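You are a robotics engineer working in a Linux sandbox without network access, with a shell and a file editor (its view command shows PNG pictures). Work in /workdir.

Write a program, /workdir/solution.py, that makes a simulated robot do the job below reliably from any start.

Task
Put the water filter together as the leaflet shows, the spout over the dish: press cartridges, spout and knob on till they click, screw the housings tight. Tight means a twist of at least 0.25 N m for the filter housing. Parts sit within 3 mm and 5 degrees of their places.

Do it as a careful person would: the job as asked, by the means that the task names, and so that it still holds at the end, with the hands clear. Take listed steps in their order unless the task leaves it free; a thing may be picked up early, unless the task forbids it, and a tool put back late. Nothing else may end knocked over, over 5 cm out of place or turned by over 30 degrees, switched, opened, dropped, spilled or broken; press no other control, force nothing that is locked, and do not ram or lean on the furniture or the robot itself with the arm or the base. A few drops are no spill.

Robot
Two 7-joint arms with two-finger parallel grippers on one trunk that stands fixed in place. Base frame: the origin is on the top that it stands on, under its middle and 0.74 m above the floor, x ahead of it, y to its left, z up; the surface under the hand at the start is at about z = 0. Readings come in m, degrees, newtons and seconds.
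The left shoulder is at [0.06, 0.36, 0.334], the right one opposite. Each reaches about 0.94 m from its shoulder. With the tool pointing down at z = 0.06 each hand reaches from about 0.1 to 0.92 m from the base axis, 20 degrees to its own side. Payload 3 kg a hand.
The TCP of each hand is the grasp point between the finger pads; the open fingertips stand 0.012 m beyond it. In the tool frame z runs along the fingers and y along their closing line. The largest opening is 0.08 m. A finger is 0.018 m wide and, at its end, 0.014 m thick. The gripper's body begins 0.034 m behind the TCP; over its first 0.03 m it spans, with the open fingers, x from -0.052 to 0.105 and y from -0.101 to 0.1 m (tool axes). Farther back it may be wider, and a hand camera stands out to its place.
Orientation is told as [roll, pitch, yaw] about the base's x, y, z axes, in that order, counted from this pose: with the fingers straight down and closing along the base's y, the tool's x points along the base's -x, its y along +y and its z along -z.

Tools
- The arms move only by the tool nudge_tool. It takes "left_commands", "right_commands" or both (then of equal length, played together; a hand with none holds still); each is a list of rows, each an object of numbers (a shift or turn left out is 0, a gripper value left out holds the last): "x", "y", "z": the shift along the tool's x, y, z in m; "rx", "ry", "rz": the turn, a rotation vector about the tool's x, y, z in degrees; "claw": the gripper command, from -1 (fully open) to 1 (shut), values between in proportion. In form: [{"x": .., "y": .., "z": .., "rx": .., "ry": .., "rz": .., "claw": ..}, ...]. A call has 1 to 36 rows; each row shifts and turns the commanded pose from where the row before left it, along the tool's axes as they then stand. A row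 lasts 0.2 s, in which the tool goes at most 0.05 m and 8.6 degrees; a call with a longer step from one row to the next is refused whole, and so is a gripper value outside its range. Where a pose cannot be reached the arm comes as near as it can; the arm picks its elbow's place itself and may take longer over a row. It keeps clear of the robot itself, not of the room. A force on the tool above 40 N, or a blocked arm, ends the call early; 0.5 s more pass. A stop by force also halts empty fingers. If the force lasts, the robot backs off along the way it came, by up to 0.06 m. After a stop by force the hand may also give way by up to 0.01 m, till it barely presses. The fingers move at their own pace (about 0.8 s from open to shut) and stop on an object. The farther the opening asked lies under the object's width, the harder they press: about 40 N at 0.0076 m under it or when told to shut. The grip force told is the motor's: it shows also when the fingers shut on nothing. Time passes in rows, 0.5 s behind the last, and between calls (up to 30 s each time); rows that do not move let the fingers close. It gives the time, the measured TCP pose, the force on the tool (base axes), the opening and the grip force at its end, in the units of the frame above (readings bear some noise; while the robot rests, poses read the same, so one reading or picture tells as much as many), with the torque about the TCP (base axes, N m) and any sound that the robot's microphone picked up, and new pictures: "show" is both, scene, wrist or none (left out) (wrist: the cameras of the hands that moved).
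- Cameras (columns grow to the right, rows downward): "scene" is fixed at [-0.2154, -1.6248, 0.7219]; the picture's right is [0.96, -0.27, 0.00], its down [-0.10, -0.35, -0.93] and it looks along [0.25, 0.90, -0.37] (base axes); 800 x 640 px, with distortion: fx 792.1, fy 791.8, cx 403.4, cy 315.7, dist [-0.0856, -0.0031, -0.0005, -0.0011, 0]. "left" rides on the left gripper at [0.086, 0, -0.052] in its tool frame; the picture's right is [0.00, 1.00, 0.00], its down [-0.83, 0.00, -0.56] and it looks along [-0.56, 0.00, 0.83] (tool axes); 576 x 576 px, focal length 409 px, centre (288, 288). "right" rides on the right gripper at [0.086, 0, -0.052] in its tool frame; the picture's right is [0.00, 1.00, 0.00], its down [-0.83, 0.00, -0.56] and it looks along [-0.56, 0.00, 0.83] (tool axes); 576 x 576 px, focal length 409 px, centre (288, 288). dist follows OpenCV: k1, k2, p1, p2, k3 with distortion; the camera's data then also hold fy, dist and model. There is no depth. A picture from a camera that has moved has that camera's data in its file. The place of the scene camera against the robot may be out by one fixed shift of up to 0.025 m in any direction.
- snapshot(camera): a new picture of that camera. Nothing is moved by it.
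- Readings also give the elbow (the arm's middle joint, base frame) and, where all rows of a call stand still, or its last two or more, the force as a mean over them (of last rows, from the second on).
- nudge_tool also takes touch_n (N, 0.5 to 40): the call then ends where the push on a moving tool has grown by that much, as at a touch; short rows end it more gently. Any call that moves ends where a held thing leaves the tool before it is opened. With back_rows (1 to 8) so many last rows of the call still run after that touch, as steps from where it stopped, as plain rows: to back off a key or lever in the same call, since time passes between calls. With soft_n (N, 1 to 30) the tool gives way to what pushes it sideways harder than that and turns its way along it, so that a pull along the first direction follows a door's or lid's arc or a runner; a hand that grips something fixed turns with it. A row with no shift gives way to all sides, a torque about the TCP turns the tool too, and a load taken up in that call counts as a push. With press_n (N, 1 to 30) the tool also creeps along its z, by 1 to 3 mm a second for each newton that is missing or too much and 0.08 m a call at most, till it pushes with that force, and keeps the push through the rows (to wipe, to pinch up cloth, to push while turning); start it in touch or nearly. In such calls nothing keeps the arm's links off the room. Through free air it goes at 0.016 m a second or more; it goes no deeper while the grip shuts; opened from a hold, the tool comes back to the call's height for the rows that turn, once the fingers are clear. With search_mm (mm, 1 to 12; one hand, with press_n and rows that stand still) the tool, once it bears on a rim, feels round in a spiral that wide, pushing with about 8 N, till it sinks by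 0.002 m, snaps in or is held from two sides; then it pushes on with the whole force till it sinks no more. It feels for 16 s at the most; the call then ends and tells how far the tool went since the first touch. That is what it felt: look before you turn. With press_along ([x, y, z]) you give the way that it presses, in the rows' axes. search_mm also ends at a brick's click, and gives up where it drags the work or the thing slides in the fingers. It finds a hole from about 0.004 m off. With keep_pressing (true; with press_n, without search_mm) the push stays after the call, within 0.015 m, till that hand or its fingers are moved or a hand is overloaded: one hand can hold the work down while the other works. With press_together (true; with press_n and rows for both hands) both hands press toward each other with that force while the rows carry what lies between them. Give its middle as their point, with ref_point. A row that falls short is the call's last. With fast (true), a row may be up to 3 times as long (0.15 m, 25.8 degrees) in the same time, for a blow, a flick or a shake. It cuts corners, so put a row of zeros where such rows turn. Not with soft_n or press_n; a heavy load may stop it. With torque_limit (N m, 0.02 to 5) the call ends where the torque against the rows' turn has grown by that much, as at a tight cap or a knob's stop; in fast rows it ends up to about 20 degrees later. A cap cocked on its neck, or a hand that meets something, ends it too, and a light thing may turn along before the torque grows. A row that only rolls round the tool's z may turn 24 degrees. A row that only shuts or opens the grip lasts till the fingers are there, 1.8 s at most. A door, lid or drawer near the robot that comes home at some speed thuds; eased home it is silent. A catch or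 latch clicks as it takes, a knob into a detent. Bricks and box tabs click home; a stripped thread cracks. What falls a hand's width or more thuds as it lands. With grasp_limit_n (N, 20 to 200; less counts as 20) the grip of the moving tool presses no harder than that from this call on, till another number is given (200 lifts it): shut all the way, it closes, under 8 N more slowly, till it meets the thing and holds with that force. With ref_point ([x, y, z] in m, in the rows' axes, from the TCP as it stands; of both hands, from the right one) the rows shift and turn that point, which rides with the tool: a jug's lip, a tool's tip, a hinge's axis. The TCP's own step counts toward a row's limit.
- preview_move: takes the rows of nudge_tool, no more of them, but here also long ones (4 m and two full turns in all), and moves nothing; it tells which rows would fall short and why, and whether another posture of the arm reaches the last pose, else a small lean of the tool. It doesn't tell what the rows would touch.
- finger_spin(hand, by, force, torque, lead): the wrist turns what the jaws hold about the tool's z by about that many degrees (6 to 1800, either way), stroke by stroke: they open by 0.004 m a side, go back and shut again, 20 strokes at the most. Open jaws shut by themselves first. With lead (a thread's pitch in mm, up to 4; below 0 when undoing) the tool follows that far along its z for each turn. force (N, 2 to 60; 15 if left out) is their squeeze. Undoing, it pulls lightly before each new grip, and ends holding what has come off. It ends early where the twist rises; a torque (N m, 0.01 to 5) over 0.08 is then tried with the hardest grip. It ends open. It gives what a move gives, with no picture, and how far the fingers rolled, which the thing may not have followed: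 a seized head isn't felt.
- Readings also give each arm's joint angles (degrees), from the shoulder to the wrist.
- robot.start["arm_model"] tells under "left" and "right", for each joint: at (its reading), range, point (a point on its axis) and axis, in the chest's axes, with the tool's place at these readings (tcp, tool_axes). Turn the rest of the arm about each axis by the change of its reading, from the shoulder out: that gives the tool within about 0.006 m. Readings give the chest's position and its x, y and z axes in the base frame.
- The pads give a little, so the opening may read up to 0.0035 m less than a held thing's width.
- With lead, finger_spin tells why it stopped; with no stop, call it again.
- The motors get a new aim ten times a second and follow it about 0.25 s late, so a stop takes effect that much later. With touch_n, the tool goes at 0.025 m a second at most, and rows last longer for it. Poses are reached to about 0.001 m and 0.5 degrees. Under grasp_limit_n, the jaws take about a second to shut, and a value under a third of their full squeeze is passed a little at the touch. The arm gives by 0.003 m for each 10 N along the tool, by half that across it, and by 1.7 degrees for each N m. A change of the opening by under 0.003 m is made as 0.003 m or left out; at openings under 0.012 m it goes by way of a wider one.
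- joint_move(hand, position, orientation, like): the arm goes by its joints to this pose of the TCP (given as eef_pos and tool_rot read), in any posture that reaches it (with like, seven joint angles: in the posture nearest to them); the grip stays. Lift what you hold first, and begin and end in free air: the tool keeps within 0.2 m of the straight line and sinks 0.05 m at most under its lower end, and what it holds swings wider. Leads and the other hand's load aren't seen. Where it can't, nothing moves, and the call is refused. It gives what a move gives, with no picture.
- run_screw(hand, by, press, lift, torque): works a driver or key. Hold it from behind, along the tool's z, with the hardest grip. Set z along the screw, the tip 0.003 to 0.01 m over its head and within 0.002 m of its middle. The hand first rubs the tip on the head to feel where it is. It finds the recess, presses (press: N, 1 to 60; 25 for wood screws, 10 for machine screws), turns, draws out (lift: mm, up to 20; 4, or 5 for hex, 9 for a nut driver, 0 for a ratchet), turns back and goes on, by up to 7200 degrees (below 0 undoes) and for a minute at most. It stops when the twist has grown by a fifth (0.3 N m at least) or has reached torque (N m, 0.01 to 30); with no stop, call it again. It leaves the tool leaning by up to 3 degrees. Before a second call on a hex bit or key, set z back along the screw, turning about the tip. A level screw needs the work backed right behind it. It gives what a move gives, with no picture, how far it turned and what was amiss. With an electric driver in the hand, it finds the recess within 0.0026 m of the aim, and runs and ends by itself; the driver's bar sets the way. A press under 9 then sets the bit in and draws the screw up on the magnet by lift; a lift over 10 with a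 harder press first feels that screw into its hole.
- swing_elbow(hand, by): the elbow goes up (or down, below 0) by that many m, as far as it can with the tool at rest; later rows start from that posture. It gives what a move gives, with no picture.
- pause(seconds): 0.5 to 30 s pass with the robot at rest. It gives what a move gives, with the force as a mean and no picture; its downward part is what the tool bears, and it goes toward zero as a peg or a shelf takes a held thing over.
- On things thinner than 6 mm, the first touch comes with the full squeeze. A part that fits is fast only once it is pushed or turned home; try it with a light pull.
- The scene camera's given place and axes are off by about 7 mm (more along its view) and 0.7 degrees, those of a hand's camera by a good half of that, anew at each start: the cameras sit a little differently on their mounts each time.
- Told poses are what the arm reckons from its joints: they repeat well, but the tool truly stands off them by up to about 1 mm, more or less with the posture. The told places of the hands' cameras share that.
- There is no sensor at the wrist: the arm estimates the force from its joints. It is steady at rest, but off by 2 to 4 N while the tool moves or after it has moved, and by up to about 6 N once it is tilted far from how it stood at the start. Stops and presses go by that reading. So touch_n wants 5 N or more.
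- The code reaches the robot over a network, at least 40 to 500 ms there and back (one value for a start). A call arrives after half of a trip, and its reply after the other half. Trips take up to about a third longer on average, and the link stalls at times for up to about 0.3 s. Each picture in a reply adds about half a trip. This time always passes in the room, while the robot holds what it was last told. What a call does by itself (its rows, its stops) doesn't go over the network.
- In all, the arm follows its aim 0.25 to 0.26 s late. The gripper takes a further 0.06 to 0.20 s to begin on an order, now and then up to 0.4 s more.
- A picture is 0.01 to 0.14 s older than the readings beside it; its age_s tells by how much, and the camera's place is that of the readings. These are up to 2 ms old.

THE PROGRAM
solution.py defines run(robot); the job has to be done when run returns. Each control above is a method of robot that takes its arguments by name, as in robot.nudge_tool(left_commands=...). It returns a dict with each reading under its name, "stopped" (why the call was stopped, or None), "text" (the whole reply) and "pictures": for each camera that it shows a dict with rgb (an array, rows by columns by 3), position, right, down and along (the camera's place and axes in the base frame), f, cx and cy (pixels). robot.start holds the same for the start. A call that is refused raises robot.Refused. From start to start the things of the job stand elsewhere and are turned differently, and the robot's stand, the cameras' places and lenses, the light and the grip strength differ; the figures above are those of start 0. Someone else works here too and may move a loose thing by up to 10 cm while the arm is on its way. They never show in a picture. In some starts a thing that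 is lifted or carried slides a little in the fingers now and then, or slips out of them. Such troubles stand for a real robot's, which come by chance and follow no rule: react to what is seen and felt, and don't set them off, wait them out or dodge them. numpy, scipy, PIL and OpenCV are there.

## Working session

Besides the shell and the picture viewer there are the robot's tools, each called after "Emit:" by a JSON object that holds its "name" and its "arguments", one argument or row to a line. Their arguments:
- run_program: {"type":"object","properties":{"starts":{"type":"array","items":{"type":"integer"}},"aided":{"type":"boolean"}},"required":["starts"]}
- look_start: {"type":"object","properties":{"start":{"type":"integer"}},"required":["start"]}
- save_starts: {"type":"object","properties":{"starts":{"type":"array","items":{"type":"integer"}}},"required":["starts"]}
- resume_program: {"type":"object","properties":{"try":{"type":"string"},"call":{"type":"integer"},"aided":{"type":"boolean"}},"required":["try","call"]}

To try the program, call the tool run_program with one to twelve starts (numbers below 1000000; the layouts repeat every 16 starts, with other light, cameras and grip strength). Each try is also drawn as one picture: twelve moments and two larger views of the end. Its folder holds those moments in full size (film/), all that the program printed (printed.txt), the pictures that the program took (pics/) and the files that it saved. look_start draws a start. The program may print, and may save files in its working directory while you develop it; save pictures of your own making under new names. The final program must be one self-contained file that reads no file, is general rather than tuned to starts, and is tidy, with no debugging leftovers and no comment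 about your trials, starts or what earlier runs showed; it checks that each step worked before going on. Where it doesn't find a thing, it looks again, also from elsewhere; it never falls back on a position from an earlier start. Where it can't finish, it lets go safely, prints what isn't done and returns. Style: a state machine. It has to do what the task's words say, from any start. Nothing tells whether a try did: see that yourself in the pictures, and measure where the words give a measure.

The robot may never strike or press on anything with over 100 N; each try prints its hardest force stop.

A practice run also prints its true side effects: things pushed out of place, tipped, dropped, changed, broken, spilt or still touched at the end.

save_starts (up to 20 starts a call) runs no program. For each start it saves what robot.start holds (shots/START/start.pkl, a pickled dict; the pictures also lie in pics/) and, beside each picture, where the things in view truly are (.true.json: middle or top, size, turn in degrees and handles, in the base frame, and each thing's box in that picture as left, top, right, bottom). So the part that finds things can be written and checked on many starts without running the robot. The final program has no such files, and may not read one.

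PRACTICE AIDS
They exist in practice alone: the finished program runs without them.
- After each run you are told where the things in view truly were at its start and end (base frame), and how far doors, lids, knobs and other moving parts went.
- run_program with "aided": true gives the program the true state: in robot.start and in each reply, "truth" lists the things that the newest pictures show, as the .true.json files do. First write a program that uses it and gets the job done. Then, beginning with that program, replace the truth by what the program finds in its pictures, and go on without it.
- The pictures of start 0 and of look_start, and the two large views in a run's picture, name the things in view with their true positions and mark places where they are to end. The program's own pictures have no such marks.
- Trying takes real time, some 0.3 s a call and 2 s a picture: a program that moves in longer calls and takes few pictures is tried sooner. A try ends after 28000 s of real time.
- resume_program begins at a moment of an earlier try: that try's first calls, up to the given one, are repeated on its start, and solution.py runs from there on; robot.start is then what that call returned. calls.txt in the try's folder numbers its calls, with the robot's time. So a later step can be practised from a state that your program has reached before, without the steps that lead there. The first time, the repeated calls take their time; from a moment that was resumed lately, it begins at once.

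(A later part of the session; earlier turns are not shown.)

```bash
cd /workdir; cat src/62_routes.py src/50_finding.py; cat dev/rv.py dev/edit.py; cat dev/ep.sh dev/drops.py
```

```text
# ---------------------------------------------------------------------------
# Routes: up, round the shoulder and down again, as low as is safe.
# ---------------------------------------------------------------------------
LEVELS = (0.0, 0.16, 0.24, 0.33, 0.43)
APPROACH, RETREAT = 0.06, 0.05


@dataclass
class Route:
    """Legs are rows of poses. A posture between two legs is taken by a move of the joints."""
    legs: list
    posture: np.ndarray
    cost: float
    hop: np.ndarray = None


def backed(tool, distance):
    return tool @ shift(z=-distance)


def raised(pose, level):
    return moved(pose, np.maximum(0.0, level - pose[..., 2, 3:]) * UP)


def in_the_open(pose, level):
    """The pose raised to the level, and drawn away from a shoulder that it is near and from the trunk."""
    wrist = (origin(pose) - 0.1 * pose[..., :3, 2]) * [1, 1, 0]
    away = from_column(wrist)
    aside = np.maximum(0.0, 0.3 - length(away))[..., None] * unit(unit(away) + [0.5, 0, 0])
    forward = np.maximum(0.0, 0.18 - length(wrist + aside))[..., None] * [1, 0, 0]
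    return moved(raised(pose, level), aside + 2 * forward)


def heading_and_lean(pose):
    rotation = Rotation.from_matrix((pose @ TOOL_DOWN)[:3, :3])
    heading = 2 * math.atan2(*rotation.as_quat()[2:])
    return heading, (Rotation.from_rotvec(-heading * UP) * rotation).as_rotvec()


def arc(start, end, centre, swing, count):
    """Poses that go round the centre while the tool's heading changes by the swing."""
    share = np.linspace(0, 1, count + 1)[1:]
    first, last = (complex(*(origin(pose) - centre)[:2]) for pose in (start, end))
    radius, angle = abs(first) + share * (abs(last) - abs(first)), np.angle(first) + share * np.angle(last / first)
    (heading, lean), (_, last_lean) = heading_and_lean(start), heading_and_lean(end)
    leans = Rotation.from_rotvec(lean + share[:, None] * (last_lean - lean)).as_matrix()
    places = shift(centre[0] + radius * np.cos(angle), centre[1] + radius * np.sin(angle),
                   start[2, 3] + share * (end[2, 3] - start[2, 3]))
    return places @ spin(2, heading + share * swing) @ make_pose(np.zeros((count, 3)), leans) @ TOOL_DOWN


def straight(start, end, count):
    return moved(start, np.linspace(0, 1, count + 1)[1:, None] * (origin(end) - origin(start)))


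def detours(pose):
    """The shifts that a way from this pose may begin with: none, or out from under the shoulders."""
    if pose[0, 3] > 0.3 or pose[2, 3] > 0.25:
        return [np.zeros(3)]
    ahead = unit([0.4, 0, 0] - origin(pose) * [1, 1, 0])
    return [distance * ahead + rise * UP for distance, rise in ((0, 0), (0.08, 0.015), (0.15, 0.03), (0.1, 0.12))]


def way_up(pose, level, detour):
    """Eleven poses from this one up into the open."""
    corner = moved(pose, detour)
    return np.concatenate([[pose], straight(pose, corner, 3), straight(corner, in_the_open(corner, level), 7)])


def thinned(poses):
    """As few of the poses behind the first as the longest rows allow."""
    kept = [poses[0]]
    for before, pose, following in zip(poses, poses[1:], poses[2:]):
        bends = length(unit(origin(following) - origin(pose)) - unit(origin(pose) - origin(before))) > 0.3
        if bends or differ(kept[-1], following, 0.046, 8):
            kept.append(pose)
    return polyline(kept + [poses[-1]], 0.047, 8.2)


def follow_clear(arm, posture, paths, balls, solids, margins, wanted=-1.0):
    """Follows each path from the posture.

    Returns the postures and a cost: infinite where the arm leaves its range or comes
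    nearer to the solids than the margins, else growing as it comes nearer than is wanted.
    """
    postures = arm.chain.follow(np.broadcast_to(posture, paths.shape[:-3] + (7,)), paths)
    slack = arm.chain.slack(postures).min(-1)
    good = (slack > min(3.0, arm.chain.slack(np.asarray(posture)).min() - 1)) & (postures[..., 3].max(-1) < -0.5)
    good &= ~near_body(paths[:, 2:]).any(-1)
    costs = np.full(len(paths), np.inf)
    if good.any():
        gaps = clearance(solids, carry_balls(paths[good], balls)).min(-1)
        link_gaps = clearance(solids, arm.link_balls(postures[good])).min(-1)
        clear = (gaps > margins) & (link_gaps > np.minimum(link_gaps[:, :1] - 0.005, 0))
        costs[good] = np.where(clear, 60 * np.maximum(wanted - np.minimum(gaps, link_gaps), 0), np.inf).sum(-1)
    return postures, costs


def find_route(arm, start, posture, entry, end, balls, solids):
    """A way from the start to the entry from which the arm can go on straight to the end, or None."""
    shortest = wrap(heading_and_lean(entry)[0] - heading_and_lean(start)[0])
    first_gap = clearance(solids, carry_balls(start, balls)).min()
    levels = [level for level in LEVELS if level == 0 or level > min(start[2, 3], entry[2, 3])]
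    onward = np.concatenate([straight(entry, end, 3), straight(end, backed(end, RETREAT), 2)])
    sidesteps = list(itertools.product(detours(start), detours(entry)))
    swings = shortest, shortest - math.copysign(2 * np.pi, shortest)
    for group, swing in itertools.product(filter(None, (sidesteps[:1], sidesteps[1:])), swings):
        choices = [(level, *pair) for level in levels for pair in group]
        count = 3 + math.ceil(max(abs(swing) / 0.12, length(origin(entry) - origin(start)) / 0.025,
                                  length(turn_between(start, entry)) / 0.1))
        ends = [(way_up(start, level, out), way_up(entry, level, back)) for level, out, back in choices]
        paths = np.array([[*up[1:], *arc(up[-1], down[-1], arm.chain.shoulder, swing, count), *down[-2::-1], *onward]
                          for up, down in ends])
        margins = np.repeat([min(first_gap, 0) - 0.002, 0.002, 0, -1], [10, count, 10, 5])
        wanted = np.repeat([-1, 0.02, -1], [10, count, 15])
        postures, costs = follow_clear(arm, posture, paths, balls, solids, margins, wanted)
        costs += arm.chain.strain(postures[:, -5:]).max(1) + 0.15 * abs(swing)
        costs += [2 * (level + length(out) + length(back)) for level, out, back in choices]
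        best = costs.argmin()
        if np.isfinite(costs[best]):
            return Route([thinned(np.concatenate([[start], paths[best, :-5]]))], postures[best, -3], costs[best])
    return None


def find_hop(arm, start, posture, entry, end, balls, solids):
    """A way that takes the best posture for the end high above the table, or None."""
    first_gap = clearance(solids, carry_balls(start, balls)).min()
    ups = np.stack([way_up(start, level, detour) for level in LEVELS[:2:-1] for detour in detours(start)])
    rises, blocked = follow_clear(arm, posture, ups[:, 1:], balls, solids, min(first_gap, 0) - 0.002)
    if blocked.all():
        return None
    up, risen = ups[blocked.argmin()], rises[blocked.argmin(), -1]
    postures = arm.chain.solve(end)
    clear = clearance(solids, arm.link_balls(np.nan_to_num(postures))).min(-1) > 0
    strains = np.where(clear, arm.chain.strain(postures), np.inf)
    best = np.argsort(strains)[:min(12, np.isfinite(strains).sum())]
    for detour in detours(entry) if len(best) else ():
        down = way_up(entry, LEVELS[-1], detour)
        back = np.concatenate([[end, backed(end, RETREAT), end], straight(end, entry, 3), down[1:]])
        margins = np.repeat([-1, 0], [6, 10])
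        tops, blocked = follow_clear(arm, postures[best], np.stack([back] * len(best)), balls, solids, margins)
        for i in np.flatnonzero(blocked == 0):
            swing = np.linspace(risen, tops[i, -1], 24)
            tools = arm.chain.tool(swing)
            gaps = clearance(solids, np.concatenate([carry_balls(tools, balls), arm.link_balls(swing)[:, 4:]], 1))
            if gaps.min() > 0.025 and not near_body(tools).any():
                return Route([thinned(up), thinned(down[::-1])], postures[best[i]], strains[best[i]] + 2, tops[i, -1])
    return None
# ---------------------------------------------------------------------------
# Finding things.
# ---------------------------------------------------------------------------
BARE_TABLE, BARE_DECK, KNOWN = range(3)


def brightness(view, hidden):
    """How much brighter each pixel is than the table round it, as a logarithm."""
    grey = view.channel(GREY)
    table = np.where(hidden, np.median(grey[~hidden]) if not hidden.all() else 128, grey)
    small = cv2.resize(np.clip(table, 0, 255).astype(np.uint8), None, fx=0.125, fy=0.125, interpolation=cv2.INTER_AREA)
    window = 2 * int(np.clip(0.012 * view.focal / origin(view.pose)[2], 8, 30)) + 1
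    around = cv2.medianBlur(np.pad(small, window, "reflect"), window)[window:-window, window:-window]
    return np.log((grey + 8) / (cv2.resize(around.astype(np.float32), grey.shape[::-1]) + 8))


def cue_map(view, cue, ground):
    """How much each pixel looks like a thing of the given look, from 0 to 1."""
    red, green, blue = np.moveaxis(view.balanced / (view.channel(GREY)[..., None] + 10), -1, 0)
    tint = np.maximum(np.maximum(red, green), blue) - np.minimum(np.minimum(red, green), blue)
    if cue == "red":
        return ramp(red - np.maximum(green, blue), 0.3, 0.6)
    if cue == "green":
        return ramp(green - np.maximum(red, blue), 0.12, 0.3)
    if cue == "blue":
        return ramp(blue - red, 0.25, 0.45) * ramp(blue - green, 0.05, 0.15)
    if cue == "wood":
        return ramp(green - blue, 0.12, 0.25) * ramp(red - green, 0.6, 0.45) * ramp(red - green, 0, 0.1)
    plain = ramp(tint, 0.4, 0.25)
    if cue == "white":
        bright = ramp(brightness(view, ground != BARE_TABLE), 0.15, 0.35)
        return np.where(ground == BARE_DECK, ramp(red - blue, 0.02, 0.05), bright) * plain
    if cue == "black":
        return ramp(brightness(view, ground != BARE_TABLE), -0.2, -0.5) * plain
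    return view.channel(RIPPLE) / 100 * plain


def ground_map(view, solids, base):
    """What each pixel would show with nothing there but the known solids."""
    ground = np.where(view.paint(solids, 3), KNOWN, BARE_TABLE).astype(np.uint8)
    if base is not None:
        marks = [mark.placed(base) for mark in DECK_MARKS] + [solid for solid in solids if solid.high[2] > DECK + 0.001]
        ground[view.paint([DECK_TOP.placed(base)]) > view.paint(marks, 3)] = BARE_DECK
    ground[view.finger_mask > 0] = KNOWN
    return ground


class Search:
    """Looks for a shape in the pixels that the known solids leave bare."""

    def __init__(self, shape, views, solids, base=None, cell=0.003):
        self.shape, self.views, self.cell = shape, views, cell
        self.grounds = [ground_map(view, solids, base) for view in views]
        self.cues = [cue_map(view, shape.cue, ground).astype(np.float32) for view, ground in zip(views, self.grounds)]
        self.border, self.layers = int(0.36 / cell), {}

    def layer(self, region, height):
        """A map of the level plane at that height: how well the views agree that the shape's look is there."""
        if (region, height) not in self.layers:
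            left, right, near, far = region
            size = math.ceil((far - near) / self.cell), math.ceil((right - left) / self.cell)
            plane = np.array([[0, self.cell, left], [self.cell, 0, near], [0, 0, height], [0, 0, 1]])
            total = 0
            for view, cue, ground in zip(self.views, self.cues, self.grounds):
                lens = np.array([[view.focal, 0, view.centre[0]], [0, view.focal, view.centre[1]], [0, 0, 1]])
                warp = lens @ invert(view.pose)[:3] @ plane
                bare = ground <= (BARE_DECK if height > DECK else BARE_TABLE)
                pair = cv2.warpPerspective(np.dstack([cue * bare, bare]), warp, size,
                                           flags=cv2.INTER_LINEAR | cv2.WARP_INVERSE_MAP)
                rows, columns = np.indices(pair.shape[:2])
                depth = warp[2, 0] * columns + warp[2, 1] * rows + warp[2, 2]
                total = total + pair * (depth > 0.03)[..., None]
            self.layers[region, height] = np.pad(total[..., 0] / (total[..., 1] + 0.1), self.border)
        return self.layers[region, height]

    def peaks(self, region, bed, lie, headings, count):
        inside, outside = self.shape.probes(lie)
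        weights = np.repeat(np.float32([1 / len(inside), -1 / len(outside)]), [len(inside), len(outside)])
        points = carry(bed, np.vstack([inside, outside]))
        layers = [self.layer(region, round(z / 0.008) * 0.008) for z in points[:, 2]]
        best = np.full(np.array(layers[0].shape) - 2 * self.border, -1, np.float32)
        best_heading = np.zeros_like(best)
        for heading in headings:
            score = np.zeros_like(best)
            cells = np.round(carry(turn(2, heading), points)[:, :2] / self.cell).astype(int) + self.border
            for layer, (i, j), weight in zip(layers, cells, weights):
                score += weight * layer[i:i + best.shape[0], j:j + best.shape[1]]
            best_heading[score > best] = heading
            best = np.maximum(best, score)
        for _ in range(count):
            i, j = np.unravel_index(best.argmax(), best.shape)
            place = shift(region[0] + i * self.cell, region[2] + j * self.cell)
            yield float(best[i, j]), place @ turn(2, best_heading[i, j]) @ bed @ lie
            cv2.circle(best, (int(j), int(i)), int(0.025 / self.cell), -1, -1)

    def guesses(self, region, beds, count):
        """The likeliest poses in the region (x from, to, y from, to), so many for each way to lie on each bed."""
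        found = [peak for bed in beds for lie in self.shape.lies for peak in self.peaks(region, bed, *lie, count)]
        return [pose for score, pose in sorted(found, key=lambda peak: -peak[0]) if score > 0.25]

    def likeness(self, pose, solids):
        """From 0 to 2: how far the outline runs along edges and parts the shape's look from bare ground."""
        score = total = 0
        for view, cue, ground in zip(self.views, self.cues, self.grounds):
            _, pixels, normals, creased = visible_outline(view, self.shape, pose, solids)
            scale = view.focal / length(origin(pose) - origin(view.pose))
            edges = find_edges(view, self.shape, pose, solids, max(2.0, 1.5 * self.shape.tolerance * scale))
            parted = sample(cue, pixels - 0.0024 * scale * normals) - sample(cue, pixels + 0.006 * scale * normals)
            bare = ~creased & (sample(ground, pixels) <= BARE_DECK)
            score += (edges.borne(self.shape.tolerance * scale) + parted)[bare].sum()
            total += bare.sum()
        return score / (total + len(self.shape.outline(np.array([0.2, 0.2, 0.3]))[0]) / 2)


def calibrate(views, base, solids):
    """Fits the base's pose and the cameras' errors to the base's edges. Returns the pose and the share borne out."""
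    cameras = list({view.camera: None for view in views})
    rough = not all(camera.calibrated for camera in cameras)
    freedom = np.array([0.1, 0.1, 1e-5, 1e-5, 1e-5, 0.3] + ([0.005] * 3 + [0.01] * 3) * len(cameras))
    motion, start = np.zeros(len(freedom)), base
    for k, camera in enumerate(cameras, 1):
        motion[6 * k:6 * k + 6] = [*origin(camera.error), *turn_between(np.eye(4), camera.error)]
    for reach in (40, 40, 12, 5, 3, 2, 2) if rough else (10, 6, 4, 3, 2, 2):
        matrix = np.diag(1 / freedom ** 2)
        pull, borne, total = -matrix @ motion, 0, 0
        blockers = solids + [solid.placed(base) for solid in BASE.solids]
        for view in views:
            slip = best_slip(view, BASE, base, reach) if reach > 10 else np.zeros(2)
            edges = find_edges(view, BASE, base, blockers, 4 if reach > 10 else reach, slip)
            if len(edges.points) < (110 if reach > 10 else 40):
                continue
            k = cameras.index(view.camera) + 1
            rows = np.zeros((len(edges.points), len(motion)))
            rows[:, :6], rows[:, 6 * k:6 * k + 6] = edges.rows(base), -edges.rows(view.pose)
            weights = edges.weights(reach) / (4 if reach <= 10 else 100)
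            matrix += rows.T @ (rows * weights[:, None])
            pull += rows.T @ (edges.offsets * weights)
            borne, total = borne + edges.borne().sum(), total + len(edges.points)
        motion += np.linalg.solve(matrix, pull)
        base = start @ small_motion(motion[:6])
        for k, camera in enumerate(cameras, 1):
            camera.error = small_motion(motion[6 * k:6 * k + 6])
    for camera in cameras:
        camera.calibrated = True
    return base, borne / max(total, 100)
import sys; sys.path.insert(0,'/workdir/dev')
from lib import *
import pickle
def rundir(r): return sorted(glob.glob(f'/workdir/runs/{r}*'),key=len)[0]
def getview(r,n):
    d=pickle.load(open(rundir(r)+'/view%03d.pkl'%n,'rb')); p=dict(d['pic']); p['rgb']=cv2.imdecode(p['rgb'],cv2.IMREAD_COLOR)
    c=Camera(); c.error=d['error']; c.calibrated=True; v=View(p,c,d['tool'],d['width']); v.d=d
    W=World()
    for t,P,k in zip(W.things,d['things'],d['seats']): t.put(P); t.seat=None if k is None else W.seats[k]
    part=None if d['part'] is None else W.things[d['part']]
    if d['hold'] is not None: part.put(d['tool']@invert(d['hold']))
    return v,W,part
def getplanner(r,n):
    v,W,part=getview(r,n)
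    class R: start=pickle.load(open(rundir(r)+'/start.pkl','rb'))
    arms=[Arm(R,h) for h in('left','right')]
    for a,(p,q) in zip(arms,v.d['arms']): a.pose,a.posture=p,q
    return v,W,part,arms,Planner(W,arms)
def dots(v,shape,pose,solids,im,col=(0,255,255)):
    for q in visible_outline(v,shape,pose,solids)[1]: cv2.circle(im,tuple(np.round(q*16).astype(int)),12,col,-1,cv2.LINE_AA,4)
if __name__=='__main__':
    ims=[]
    for a in sys.argv[2:]:
        r,n=a.split(':') if ':' in a else (sys.argv[1],a); v,W,part=getview(r,int(n)); im=v.rgb[...,::-1].copy()
        if part is not None and part.pose is not None: dots(v,part.shape,part.pose,W.solids(part),im)
        im=cv2.flip(im,-1) if 0 else im; cv2.putText(im,n+' '+v.d['state'],(5,20),0,0.7,(0,0,255),2); ims.append(im)
    tile(ims,3 if len(ims)!=4 else 2)
def sub(f,a,b):
    f='/workdir/src/'+f+'.py' if '/' not in f else f
    s=open(f).read(); assert s.count(a)==1,(f,s.count(a),a); open(f,'w').write(s.replace(a,b))
def between(f,a,b,new):
    f='/workdir/src/'+f+'.py' if '/' not in f else f
    s=open(f).read(); i=s.index(a); j=s.index(b,i) if b else len(s); open(f,'w').write(s[:i]+new+s[j:])
cd /workdir; (OMP_NUM_THREADS=1 python3 dev/ep.py 0/2 "$1" > /tmp/ep0.txt 2>&1 & OMP_NUM_THREADS=1 python3 dev/ep.py 1/2 "$1" > /tmp/ep1.txt 2>&1; wait)
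cat /tmp/ep0.txt /tmp/ep1.txt | sort > /tmp/ep.txt; grep -v "^ok\|^unseen" /tmp/ep.txt | cut -c1-150; cut -d' ' -f1 /tmp/ep.txt | uniq -c
# all look-again episodes of the recorded runs: (run, part index, view numbers)
import sys; sys.path.insert(0,'/workdir/dev')
from rv import *
def episodes(pattern):
    out=[]
    for d in sorted(glob.glob('/workdir/runs/'+pattern)):
        r=d.split('/')[-1]; cur=None
        for f in sorted(glob.glob(d+'/view*.pkl')):
            n=int(f[-7:-4]); D=pickle.load(open(f,'rb'))
            if D['state']=='look_again':
                miss=[i for i,p in enumerate(D['things']) if p is None]
                if cur and cur[2][-1]==n-1 and len(cur[2])<(3 if r<'037' else 4): cur[2].append(n)
                else: cur=[r,miss,[n]]; out.append(cur)
    return out
if __name__=='__main__':
    E=episodes('03[0-9]*'); pickle.dump(E,open('/workdir/dev/episodes.pkl','wb'))
    import collections; W=World()
    print(len(E),collections.Counter(tuple(W.things[i].shape.name for i in e[1]) for e in E))
```

```bash
cd /workdir; cat src/40_vision.py; cat dev/ep.py; cat dev/hooks.py
```

```text
# ---------------------------------------------------------------------------
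# Pictures, and fitting the outlines of known shapes to their edges.
# ---------------------------------------------------------------------------
GREY = (1 / 3, 1 / 3, 1 / 3)
RIPPLE = "ripple"


class Camera:
    """A hand's camera; error is its true pose as seen from its told one."""

    MOUNT = make_pose([0.086, 0, -0.052], np.array([[0, 1, 0], [-0.8264, 0, -0.563], [-0.563, 0, 0.8264]]).T)

    def __init__(self):
        self.error = np.eye(4)
        self.calibrated = False


class View:
    """One picture of a hand's camera."""

    def __init__(self, picture, camera, tool, width):
        axes = np.array([picture["right"], picture["down"], picture["along"]]).T
        self.told = make_pose(picture["position"], Rotation.from_matrix(axes).as_matrix())
        self.camera, self.tool = camera, tool
        self.focal, self.centre = picture["f"], np.array([picture["cx"], picture["cy"]]) - 0.5
        self.rgb = np.asarray(picture["rgb"], np.uint8)
        self.size = np.array(self.rgb.shape[1::-1])
        self.fingers = [finger.placed(tool) for finger in fingers(width)]
        self.channels, self.masks = {}, {}

    @property
    def pose(self):
        return self.told @ self.camera.error

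    def project(self, points):
        local = carry(invert(self.pose), points)
        return local[..., :2] / np.maximum(local[..., 2:], 1e-3) * self.focal + self.centre

    def shows(self, points, solids):
        """Which points lie in the picture with nothing in front of them."""
        pixels, eye = self.project(points), origin(self.pose)
        shown = ((pixels > 3) & (pixels < self.size - 4)).all(-1)
        low, high = np.vstack([points, eye]).min(0), np.vstack([points, eye]).max(0)
        for solid in solids:
            if (solid.low < high).all() and (solid.high > low).all():
                shown &= ~solid.hides(eye, points)
        return shown & (sample(self.finger_mask, pixels) < 0.5)

    def paint(self, solids, margin=0):
        """A mask of the pixels that the solids cover."""
        mask = np.zeros(self.rgb.shape[:2], np.uint8)
        for solid in solids:
            if (carry(invert(self.pose), solid.corners)[:, 2] > 0.005).any():
                corners = np.clip(self.project(solid.corners), -3e4, 3e4)
                cv2.fillConvexPoly(mask, cv2.convexHull(np.round(corners).astype(np.int32)), 1)
        return cv2.dilate(mask, np.ones((2 * margin + 1,) * 2, np.uint8))

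    @property
    def finger_mask(self):
        margin = 15 if self.camera.calibrated else 35
        if margin not in self.masks:
            self.masks[margin] = self.paint(self.fingers, margin)
        return self.masks[margin]

    @cached_property
    def balanced(self):
        """The picture with the colour cast taken out, judged by its nearly grey pixels."""
        rgb = self.rgb.astype(np.float32)
        pixels = rgb[::6, ::6].reshape(-1, 3) + 1
        grey = pixels[(pixels.min(1) > 0.72 * pixels.max(1)) & (pixels.max(1) < 245) & (pixels.min(1) > 25)]
        cast = np.median(grey / grey.mean(1, keepdims=True), 0) if len(grey) > 50 else np.ones(3)
        return cv2.GaussianBlur(rgb / cast.astype(np.float32), (0, 0), 0.7)

    def channel(self, mix):
        if mix not in self.channels:
            self.channels[mix] = self.ripple() if mix is RIPPLE else self.balanced @ np.float32(mix)
        return self.channels[mix]

    def ripple(self):
        """From 0 on plain ground to 100 where the brightness changes within a few millimetres."""
        grey, scale = np.log(self.channel(GREY) + 15), self.focal / max(origin(self.pose)[2], 0.2)
        change = np.abs(grey - cv2.GaussianBlur(grey, (0, 0), 0.0018 * scale))
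        return 100 * ramp(cv2.GaussianBlur(change, (0, 0), 0.0012 * scale), 0.015, 0.06)


def ramp(value, low, high):
    return np.clip((value - low) / (high - low), 0, 1)


def sample(image, pixels):
    return map_coordinates(image, [pixels[..., 1], pixels[..., 0]], order=1, mode="nearest", output=np.float32)


def trace(corners, spacing, closed=True):
    """Points and directions along a polygon."""
    corners = np.asarray(corners, float)
    corners = np.vstack([corners, corners[:1]]) if closed else corners
    sides = np.diff(corners, axis=0)
    ends = np.concatenate([[0], np.cumsum(length(sides))])
    count = max(4, round(ends[-1] / spacing))
    marks = (np.arange(count) + 0.5) * ends[-1] / count
    index = np.searchsorted(ends, marks) - 1
    return corners[index] + unit(sides)[index] * (marks - ends[index])[:, None], unit(sides)[index]


def joined(traces):
    return tuple(np.vstack(column) for column in zip(*traces))


@dataclass
class Edges:
    """Where the edges of a picture lie against the expected outline."""
    points: np.ndarray
    pulls: np.ndarray
    offsets: np.ndarray
    found: np.ndarray

    def rows(self, frame):
        """How the offsets depend on a small motion of the points, given in the frame's axes."""
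        pulls = self.pulls @ frame[:3, :3]
        return np.hstack([pulls, np.cross(carry(invert(frame), self.points), pulls)])

    def weights(self, reach):
        return self.found / (1 + (self.offsets / max(0.6, reach / 4)) ** 2)

    def borne(self, tolerance=0.0):
        """How far an edge bears out each point."""
        return self.found * (np.abs(self.offsets) < max(1.2, tolerance))


def visible_outline(view, shape, pose, solids):
    """The shape's edge points in view, their pixels, their outward normals in the picture, and which are creases."""
    eye = carry(invert(pose), origin(view.pose)[None])[0]
    outline = shape.outline(eye)
    points, directions = joined([outline] + shape.creases(eye))
    points, directions = carry(pose, points), directions @ pose[:3, :3].T
    shown = np.flatnonzero(view.shows(points, solids))
    points, directions = points[shown], directions[shown]
    pixels = view.project(points)
    normals = unit(view.project(points + 1e-4 * directions) - pixels)[:, ::-1] * [1, -1]
    return points, pixels, normals, shown >= len(outline[0])


def best_slip(view, shape, pose, reach):
    """The shift of the picture that lays the most edges on the shape's outline."""
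    _, pixels, normals, _ = visible_outline(view, shape, pose, [])
    smooth = cv2.GaussianBlur(view.channel(GREY), (0, 0), 1.0)
    slopes = np.pad(np.stack(np.gradient(smooth)[::-1], -1), [(reach, reach), (reach, reach), (0, 0)])
    votes = np.zeros((2 * reach + 1,) * 2)
    for (column, row), normal in zip(np.round(pixels).astype(int), normals):
        votes += np.minimum(np.abs(slopes[row:row + len(votes), column:column + len(votes)] @ normal), 12)
    return np.array(np.unravel_index(votes.argmax(), votes.shape))[::-1] - reach


def falls(image, across, along):
    """How the image falls over 2 pixels, along each row of spots across an edge."""
    profiles = sum(sample(image, across + side * along[:, None]) for side in (-1.5, 0, 1.5)) / 3
    return profiles[:, :-4] - profiles[:, 4:]


def outermost(fall, strongest, contrast):
    """The last clear peak in each row: on a mirroring thing, the stronger ones may be reflections."""
    peaks = (fall > 1.5 * contrast) & (fall > 0.15 * fall.max(1, keepdims=True))
    peaks[:, 1:] &= fall[:, 1:] >= fall[:, :-1]
    return np.where(peaks.any(1), fall.shape[1] - 1 - peaks[:, ::-1].argmax(1), strongest)


def find_edges(view, shape, pose, solids, reach, slip=(0, 0)):
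    """Searches across the shape's outline, up to reach pixels to either side."""
    points, pixels, normals, creased = visible_outline(view, shape, pose, solids)
    steps = np.arange(-reach - 1.5, reach + 1.6, 0.5)
    along = normals[:, ::-1] * [1, -1]
    across = pixels[:, None] + slip + normals[:, None] * steps[:, None]
    fall, steps = falls(view.channel(shape.mix), across, along), steps[2:-2]
    fall = fall if shape.signed else np.abs(fall)
    if creased.any():
        grey_fall = falls(view.channel(GREY), across[creased], along[creased])
        fall[creased] = np.maximum(np.abs(fall[creased]), np.abs(grey_fall))
    best = (fall * (1 - 0.4 * (steps / steps[-1]) ** 2)).argmax(1)
    if shape.shiny:
        best = outermost(fall, best, shape.contrast)
    peak = fall[np.arange(len(best)), best]
    shares = np.maximum(fall - 0.7 * peak[:, None], 0) * (np.abs(steps - steps[best, None]) < 1.6)
    offsets = (shares * steps).sum(1) / (shares.sum(1) + 1e-9) + normals @ slip
    found = np.clip(peak / shape.contrast - 0.5, 0, 1) * (best > 0) * (best < len(steps) - 1)
    pulls = np.stack([((view.project(points + 1e-5 * axis) - pixels) * normals).sum(1) / 1e-5
                      for axis in np.eye(3)], -1)
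    return Edges(points, pulls, offsets, found)


def fit(shape, pose, views, solids, freedom, frame=None, search=0.006):
    """Moves the shape onto its edges in the views.

    Freedom tells how far it may shift (m) and turn (rad) along the axes of the frame.
    Returns the pose and the share of the outline in view that is borne out by edges.
    """
    frame = shift(*carry(pose, shape.middle[None])[0]) if frame is None else frame
    motion, stiffness = np.zeros(6), np.diag(1 / np.square(freedom))
    for share in (1, 0.7, 0.5, 0.3, 0.2, 0.1, 0.1):
        now = frame @ small_motion(motion) @ invert(frame) @ pose
        matrix, pull, borne, total = stiffness.copy(), -stiffness @ motion, 0, 0
        for view in views:
            scale = view.focal / length(origin(now) - origin(view.pose))
            reach = max(2.0, max(share * search, 1.5 * shape.tolerance) * scale)
            edges = find_edges(view, shape, now, solids, reach)
            rows, weights = edges.rows(frame), edges.weights(reach) / 4
            matrix += rows.T @ (rows * weights[:, None])
            pull += rows.T @ (edges.offsets * weights)
            borne += edges.borne(shape.tolerance * scale).sum()
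            total += len(edges.points)
        motion += np.linalg.solve(matrix, pull)
    return frame @ small_motion(motion) @ invert(frame) @ pose, borne / max(total, 20)
# ep.py [filter] : replays look-again episodes through World.search and compares with the truth
import sys; sys.path.insert(0,'/workdir/dev')
from rv import *
import time,re
NAMES={'white cartridge':'sediment cartridge','black cartridge':'carbon cartridge','green cartridge':'mineral cartridge','housing':'filter housing','dish':'drip dish','knob':'tap knob'}
def replay(r,miss,ns):
    V=[getview(r,n) for n in ns]; W=V[0][1]; views=[v[0] for v in V]
    cams={}
    t=time.time(); W.search(views); out=[]
    for i in miss:
        th=W.things[i]; name=NAMES.get(th.shape.name,th.shape.name)
        T={tuple(x['centre']):x for v in views for x in (v.d['truth'] or []) if x['name']==name}.values()
        others=[o.middle for o in W.things if o is not th and o.shape is th.shape and o.pose is not None]
        T=[x for x in T if all(length(np.array(x['centre'])-m)>0.012 for m in others)]
        if th.pose is None: out.append((th.shape.name,'NONE' if T else 'unseen',0,T[:1],None)); continue
        if not T: out.append((th.shape.name,'GHOST',0,[],th.pose)); continue
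        x=min(T,key=lambda x: length(np.array(x['centre'])-th.middle)); e=length(np.array(x['centre'])-th.middle)
        tilt=math.degrees(math.acos(np.clip(th.pose[2,2],-1,1))); dt=abs(tilt-x.get('tilt',0))
        out.append((th.shape.name,'ok' if e<0.005 and dt<10 else 'OFF','%.0fmm tilt %.0f sup %.2f ov %.0f'%(e*1000,tilt,W.fit(th,th.pose,views,search=0.002)[1],1000*W.overlap(th,th.pose)),[x],th.pose))
    return W,views,out,time.time()-t
if __name__=='__main__':
    E=pickle.load(open('/workdir/dev/episodes.pkl','rb')); W0=World(); k,m=map(int,sys.argv[1].split('/')); flt=sys.argv[2] if len(sys.argv)>2 else ''
    E=[e for e in E if re.search(flt,e[0]+':%d '%e[2][0]+' '.join(W0.things[i].shape.name for i in e[1]))]
    for e in E[k::m]:
        W,views,out,dt=replay(*e)
        for name,verdict,info,T,pose in out: print(verdict,e[0],e[2][0],name,'m',' '.join('%.2f'%m for m,_ in getattr(W,'debug',[])),'|',info,[(x['centre'],x.get('tilt',0)) for x in T],'%.0fs'%dt,flush=True)
# ---- development hooks ----
import pickle, time, traceback, builtins
_log=open('log.txt','w'); _J={'n':0,'clock':0,'calls':0,'truth':None,'state':''}
def LOG(*a): _log.write(' '.join(str(x) for x in a)+'\n'); _log.flush()
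def mm(v): return '('+' '.join('%.1f'%x for x in np.ravel(v)*1000)+')'
np.set_printoptions(suppress=True)
MOST_SETBACKS=20
def print(*a): LOG('!!',*a)
_read=Arm.read
def read(self,reply):
    _J['clock']=reply.get('clock',0); t=reply.get('text','')
    if reply.get('stopped') and 'as much as was asked' not in reply['stopped']: LOG('   stopped:',reply['stopped'][:160])
    if 'heard' in t: LOG('   '+t[t.index('heard'):].split('\n')[0][:80])
    _J['last']=reply
    return _read(self,reply)
Arm.read=read
def look(self):
    r=self.robot.snapshot(camera=self.hand); p=r['pictures'][self.hand]; v=View(p,self.camera,self.pose,self.width); v.n=_J['n']=_J['n']+1
    job=_J['job']; T=r.get('truth'); _J['truth']=T['things'] if isinstance(T,dict) else T
    pickle.dump(dict(pic={**p,'rgb':cv2.imencode('.png',np.asarray(p['rgb'],np.uint8))[1]},hand=self.hand,tool=self.pose,width=self.width,error=self.camera.error,state=_J['state'],
        things=[t.pose for t in job.world.things],seats=[None if t.seat is None else job.world.seats.index(t.seat) for t in job.world.things],hold=job.hold,place=job.place,
        part=job.plan and job.world.things.index(job.plan.part),truth=_J['truth'],arms=[(a.pose,a.posture) for a in job.arms]),open('view%03d.pkl'%v.n,'wb'))
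    return v
Arm.look=look
_fit=fit
def fit(shape,pose,views,solids,freedom,frame=None,search=0.006):
    out,sup=_fit(shape,pose,views,solids,freedom,frame,search)
    if _J['state']=='align':
        F=np.eye(4) if frame is None else frame; c=lambda P: carry(P,shape.middle[None])[0]; tr=''
        if _J['truth'] and shape is not BASE:
            t=min(_J['truth'],key=lambda t: length(np.array(t['centre'])-c(out))); tr='truth-fit '+mm(np.array(t['centre'])-c(out))
        if shape is not BASE or sup<0.6 or length(c(out)-c(pose))>0.0008: LOG('   v%s fit %s d%s rot%s sup %.2f'%(views[0].n if views else '-',shape.name[:5],mm((c(out)-c(pose))@F[:3,:3]),np.degrees(Rotation.from_matrix(F[:3,:3].T@out[:3,:3]@pose[:3,:3].T@F[:3,:3]).as_rotvec()).round().astype(int),sup),tr)
    return out,sup
def _wrap(cls,name,after):
    f=getattr(cls,name)
    def g(self,*a,**k):
        r=f(self,*a,**k); after(self,r,*a,**k); return r
    setattr(cls,name,g)
_wrap(Arm,'feel',lambda s,r,pose,*a,**k: LOG('   feel off',mm(origin(s.pose)-origin(pose))) if _J['state']!='approach' and not (_J['state'] in('fit','set_down') and pose[2,3]-_J['job'].goal[2,3]>0.015) or r>0.002 else None)
_wrap(Arm,'press',lambda s,r,f,**k: LOG('   press',f,k or '','h %.1f'%(1000*_J['job'].height()),_J['last']['text'].partition('since the first')[2].split('\n')[0] if k else ''))
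_wrap(Arm,"grip",lambda s,r,w,*a: LOG('   width %.4f'%s.width) if w==0 else None)
_wrap(Arm,'hop',lambda s,r,q: LOG('   hop err' if np.abs(s.posture-q).max()<0.1 else '!! hop off',np.degrees(np.abs(s.posture-q)).max().round()))
_hop=Arm.hop
def _h(s,q):
    try: _hop(s,q)
    except s.robot.Refused: LOG('   hop refused',s.hand,np.degrees(s.posture).round(),np.degrees(q).round(),origin(s.pose).round(2),origin(s.chain.tool(q)).round(2)); raise
Arm.hop=_h
_wrap(World,'orient',lambda s,r,p,v: LOG('   orient %s %.2f'%(p.shape.name[:5],r)) if p.shape not in(RING,SPOUT) and r<1 and (len(v)==1 or abs(r)<1) else None)
_wrap(Arm,'twist',lambda s,r,*a: LOG('   screwed',a,r,'h %.1f'%(1000*_J['job'].height()),[l for l in _J['last']['text'].split('\n') if 'roll' in l or 'twist' in l][:1]))
def _settled(s,r,thing,pose,views,state='check'):
    if _J['state']!=state: return
    c=lambda P: carry(P,thing.shape.middle[None])[0]; tr=''
    if _J['truth']: tr='truth-fit '+mm(min((np.array(t['centre'])-c(r[0]) for t in _J['truth']),key=length))
    LOG('   v%d %s d%s turn %.0f sup %.2f'%(views[0].n,state[:5],mm(c(r[0])-c(pose)),np.degrees(np.arccos(np.clip(r[0][:3,2]@pose[:3,2],-1,1))),r[1]),tr)
def _seatfit(s,r,thing,pose,views,freedom=None,*a,**k):
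    if freedom is ON_A_SEAT and (_J['state'] in('check','review') or r[1]>0.35 and thing.shape is not SPOUT or r[1]>0.45):
        LOG('   v%d seatfit %s %s d%s turn %.1f s %.2f'%(views[0].n if views else 0,_J['state'],thing.shape.name[:5],mm(origin(r[0])-origin(pose)),np.degrees(length(turn_between(pose,r[0]))),r[1]))
_wrap(World,'fit',_seatfit)
_wrap(World,'settle',_settled); _wrap(World,'refit',lambda *a: _settled(*a,'approach'))
def _plan(s,p):
    if p is None: return LOG('NO PLAN')
    d='%s %s at %s'%(p.arm.hand,p.part.shape.name,p.part.middle.round(3))
    if isinstance(p,Tamp): LOG('PLAN %.0fs tamp'%_J['clock'],d)
    elif isinstance(p,Push): LOG('PLAN %.0fs push'%_J['clock'],d,p.offset.round(3),p.tool[:3,2].round(2))
    else: LOG('PLAN %.0fs'%_J['clock'],d,'grip z%.0f tilt %.0f'%(p.grip.tool[2,3]*1000,math.degrees(math.acos(np.clip(-p.grip.tool[2,2],-1,1)))),'-> seat' if p.target.seat else '-> up' if upright(p.target.places[0]) else '-> lie')
_wrap(Planner,'next_plan',_plan)
def _surveyed(s,r):
    LOG('SURVEYED',[x.shape.name[:5] for x in s.world.seats[3:6]],'missing',[t.shape.name for t in s.world.things if t.pose is None],'base',None if s.world.base.pose is None else mm(origin(s.world.base.pose)),[mm(origin(a.camera.error)) for a in s.arms])
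_wrap(Job,'survey',_surveyed)
def _sb(s,r,trouble,state):
    if not isinstance(trouble,(str,Halt,s.robot.Refused)): LOG(traceback.format_exc()); builtins.print('ERROR',repr(trouble)[:100]); s.setbacks+=10
    if s.arm and _J['state']!='check': LOG('   (v%d in %s)'%(s.arm.look().n,_J['state']))
_wrap(Job,'setback',_sb)
def in_reach(self,poses,*onward):
    marks=np.unique(np.linspace(0,len(poses)-1,24).round().astype(int)); P=np.array([*poses[marks],*onward])
    t=self.robot.preview_move(**{f"{self.hand}_commands":self.rows(P)})['text']
    if 'every row is in reach' in t: return True
    _J['pv']=_J.get('pv',0)+1; pickle.dump((self.hand,self.posture,P,t),open('preview%d.pkl'%_J['pv'],'wb'))
    LOG('   preview',_J['pv'],'of',len(P),t[:230].replace('\n',' ')); return False
Arm.in_reach=in_reach
for _s in State:
    if _s is not State.END:
        def _mk(name,f):
            def g(self):
                _J['state']=name
                if name in('recover','look_again','leave','survey'): LOG(name.upper())
                return f(self)
            return g
        setattr(Job,_s.name.lower(),_mk(_s.name.lower(),getattr(Job,_s.name.lower())))
def run(robot):
    _J['job']=job=Job(robot); t=time.time(); pickle.dump({k:v for k,v in robot.start.items() if k!='pictures'},open('start.pkl','wb'))
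    try: job.run()
    except Exception: LOG(traceback.format_exc()); builtins.print('CRASH',traceback.format_exc()[-300:])
    builtins.print('setbacks',job.setbacks,'open',len(job.world.open_seats()))
    LOG('END clock %.0f real %.0f'%(_J['clock'],time.time()-t))
```

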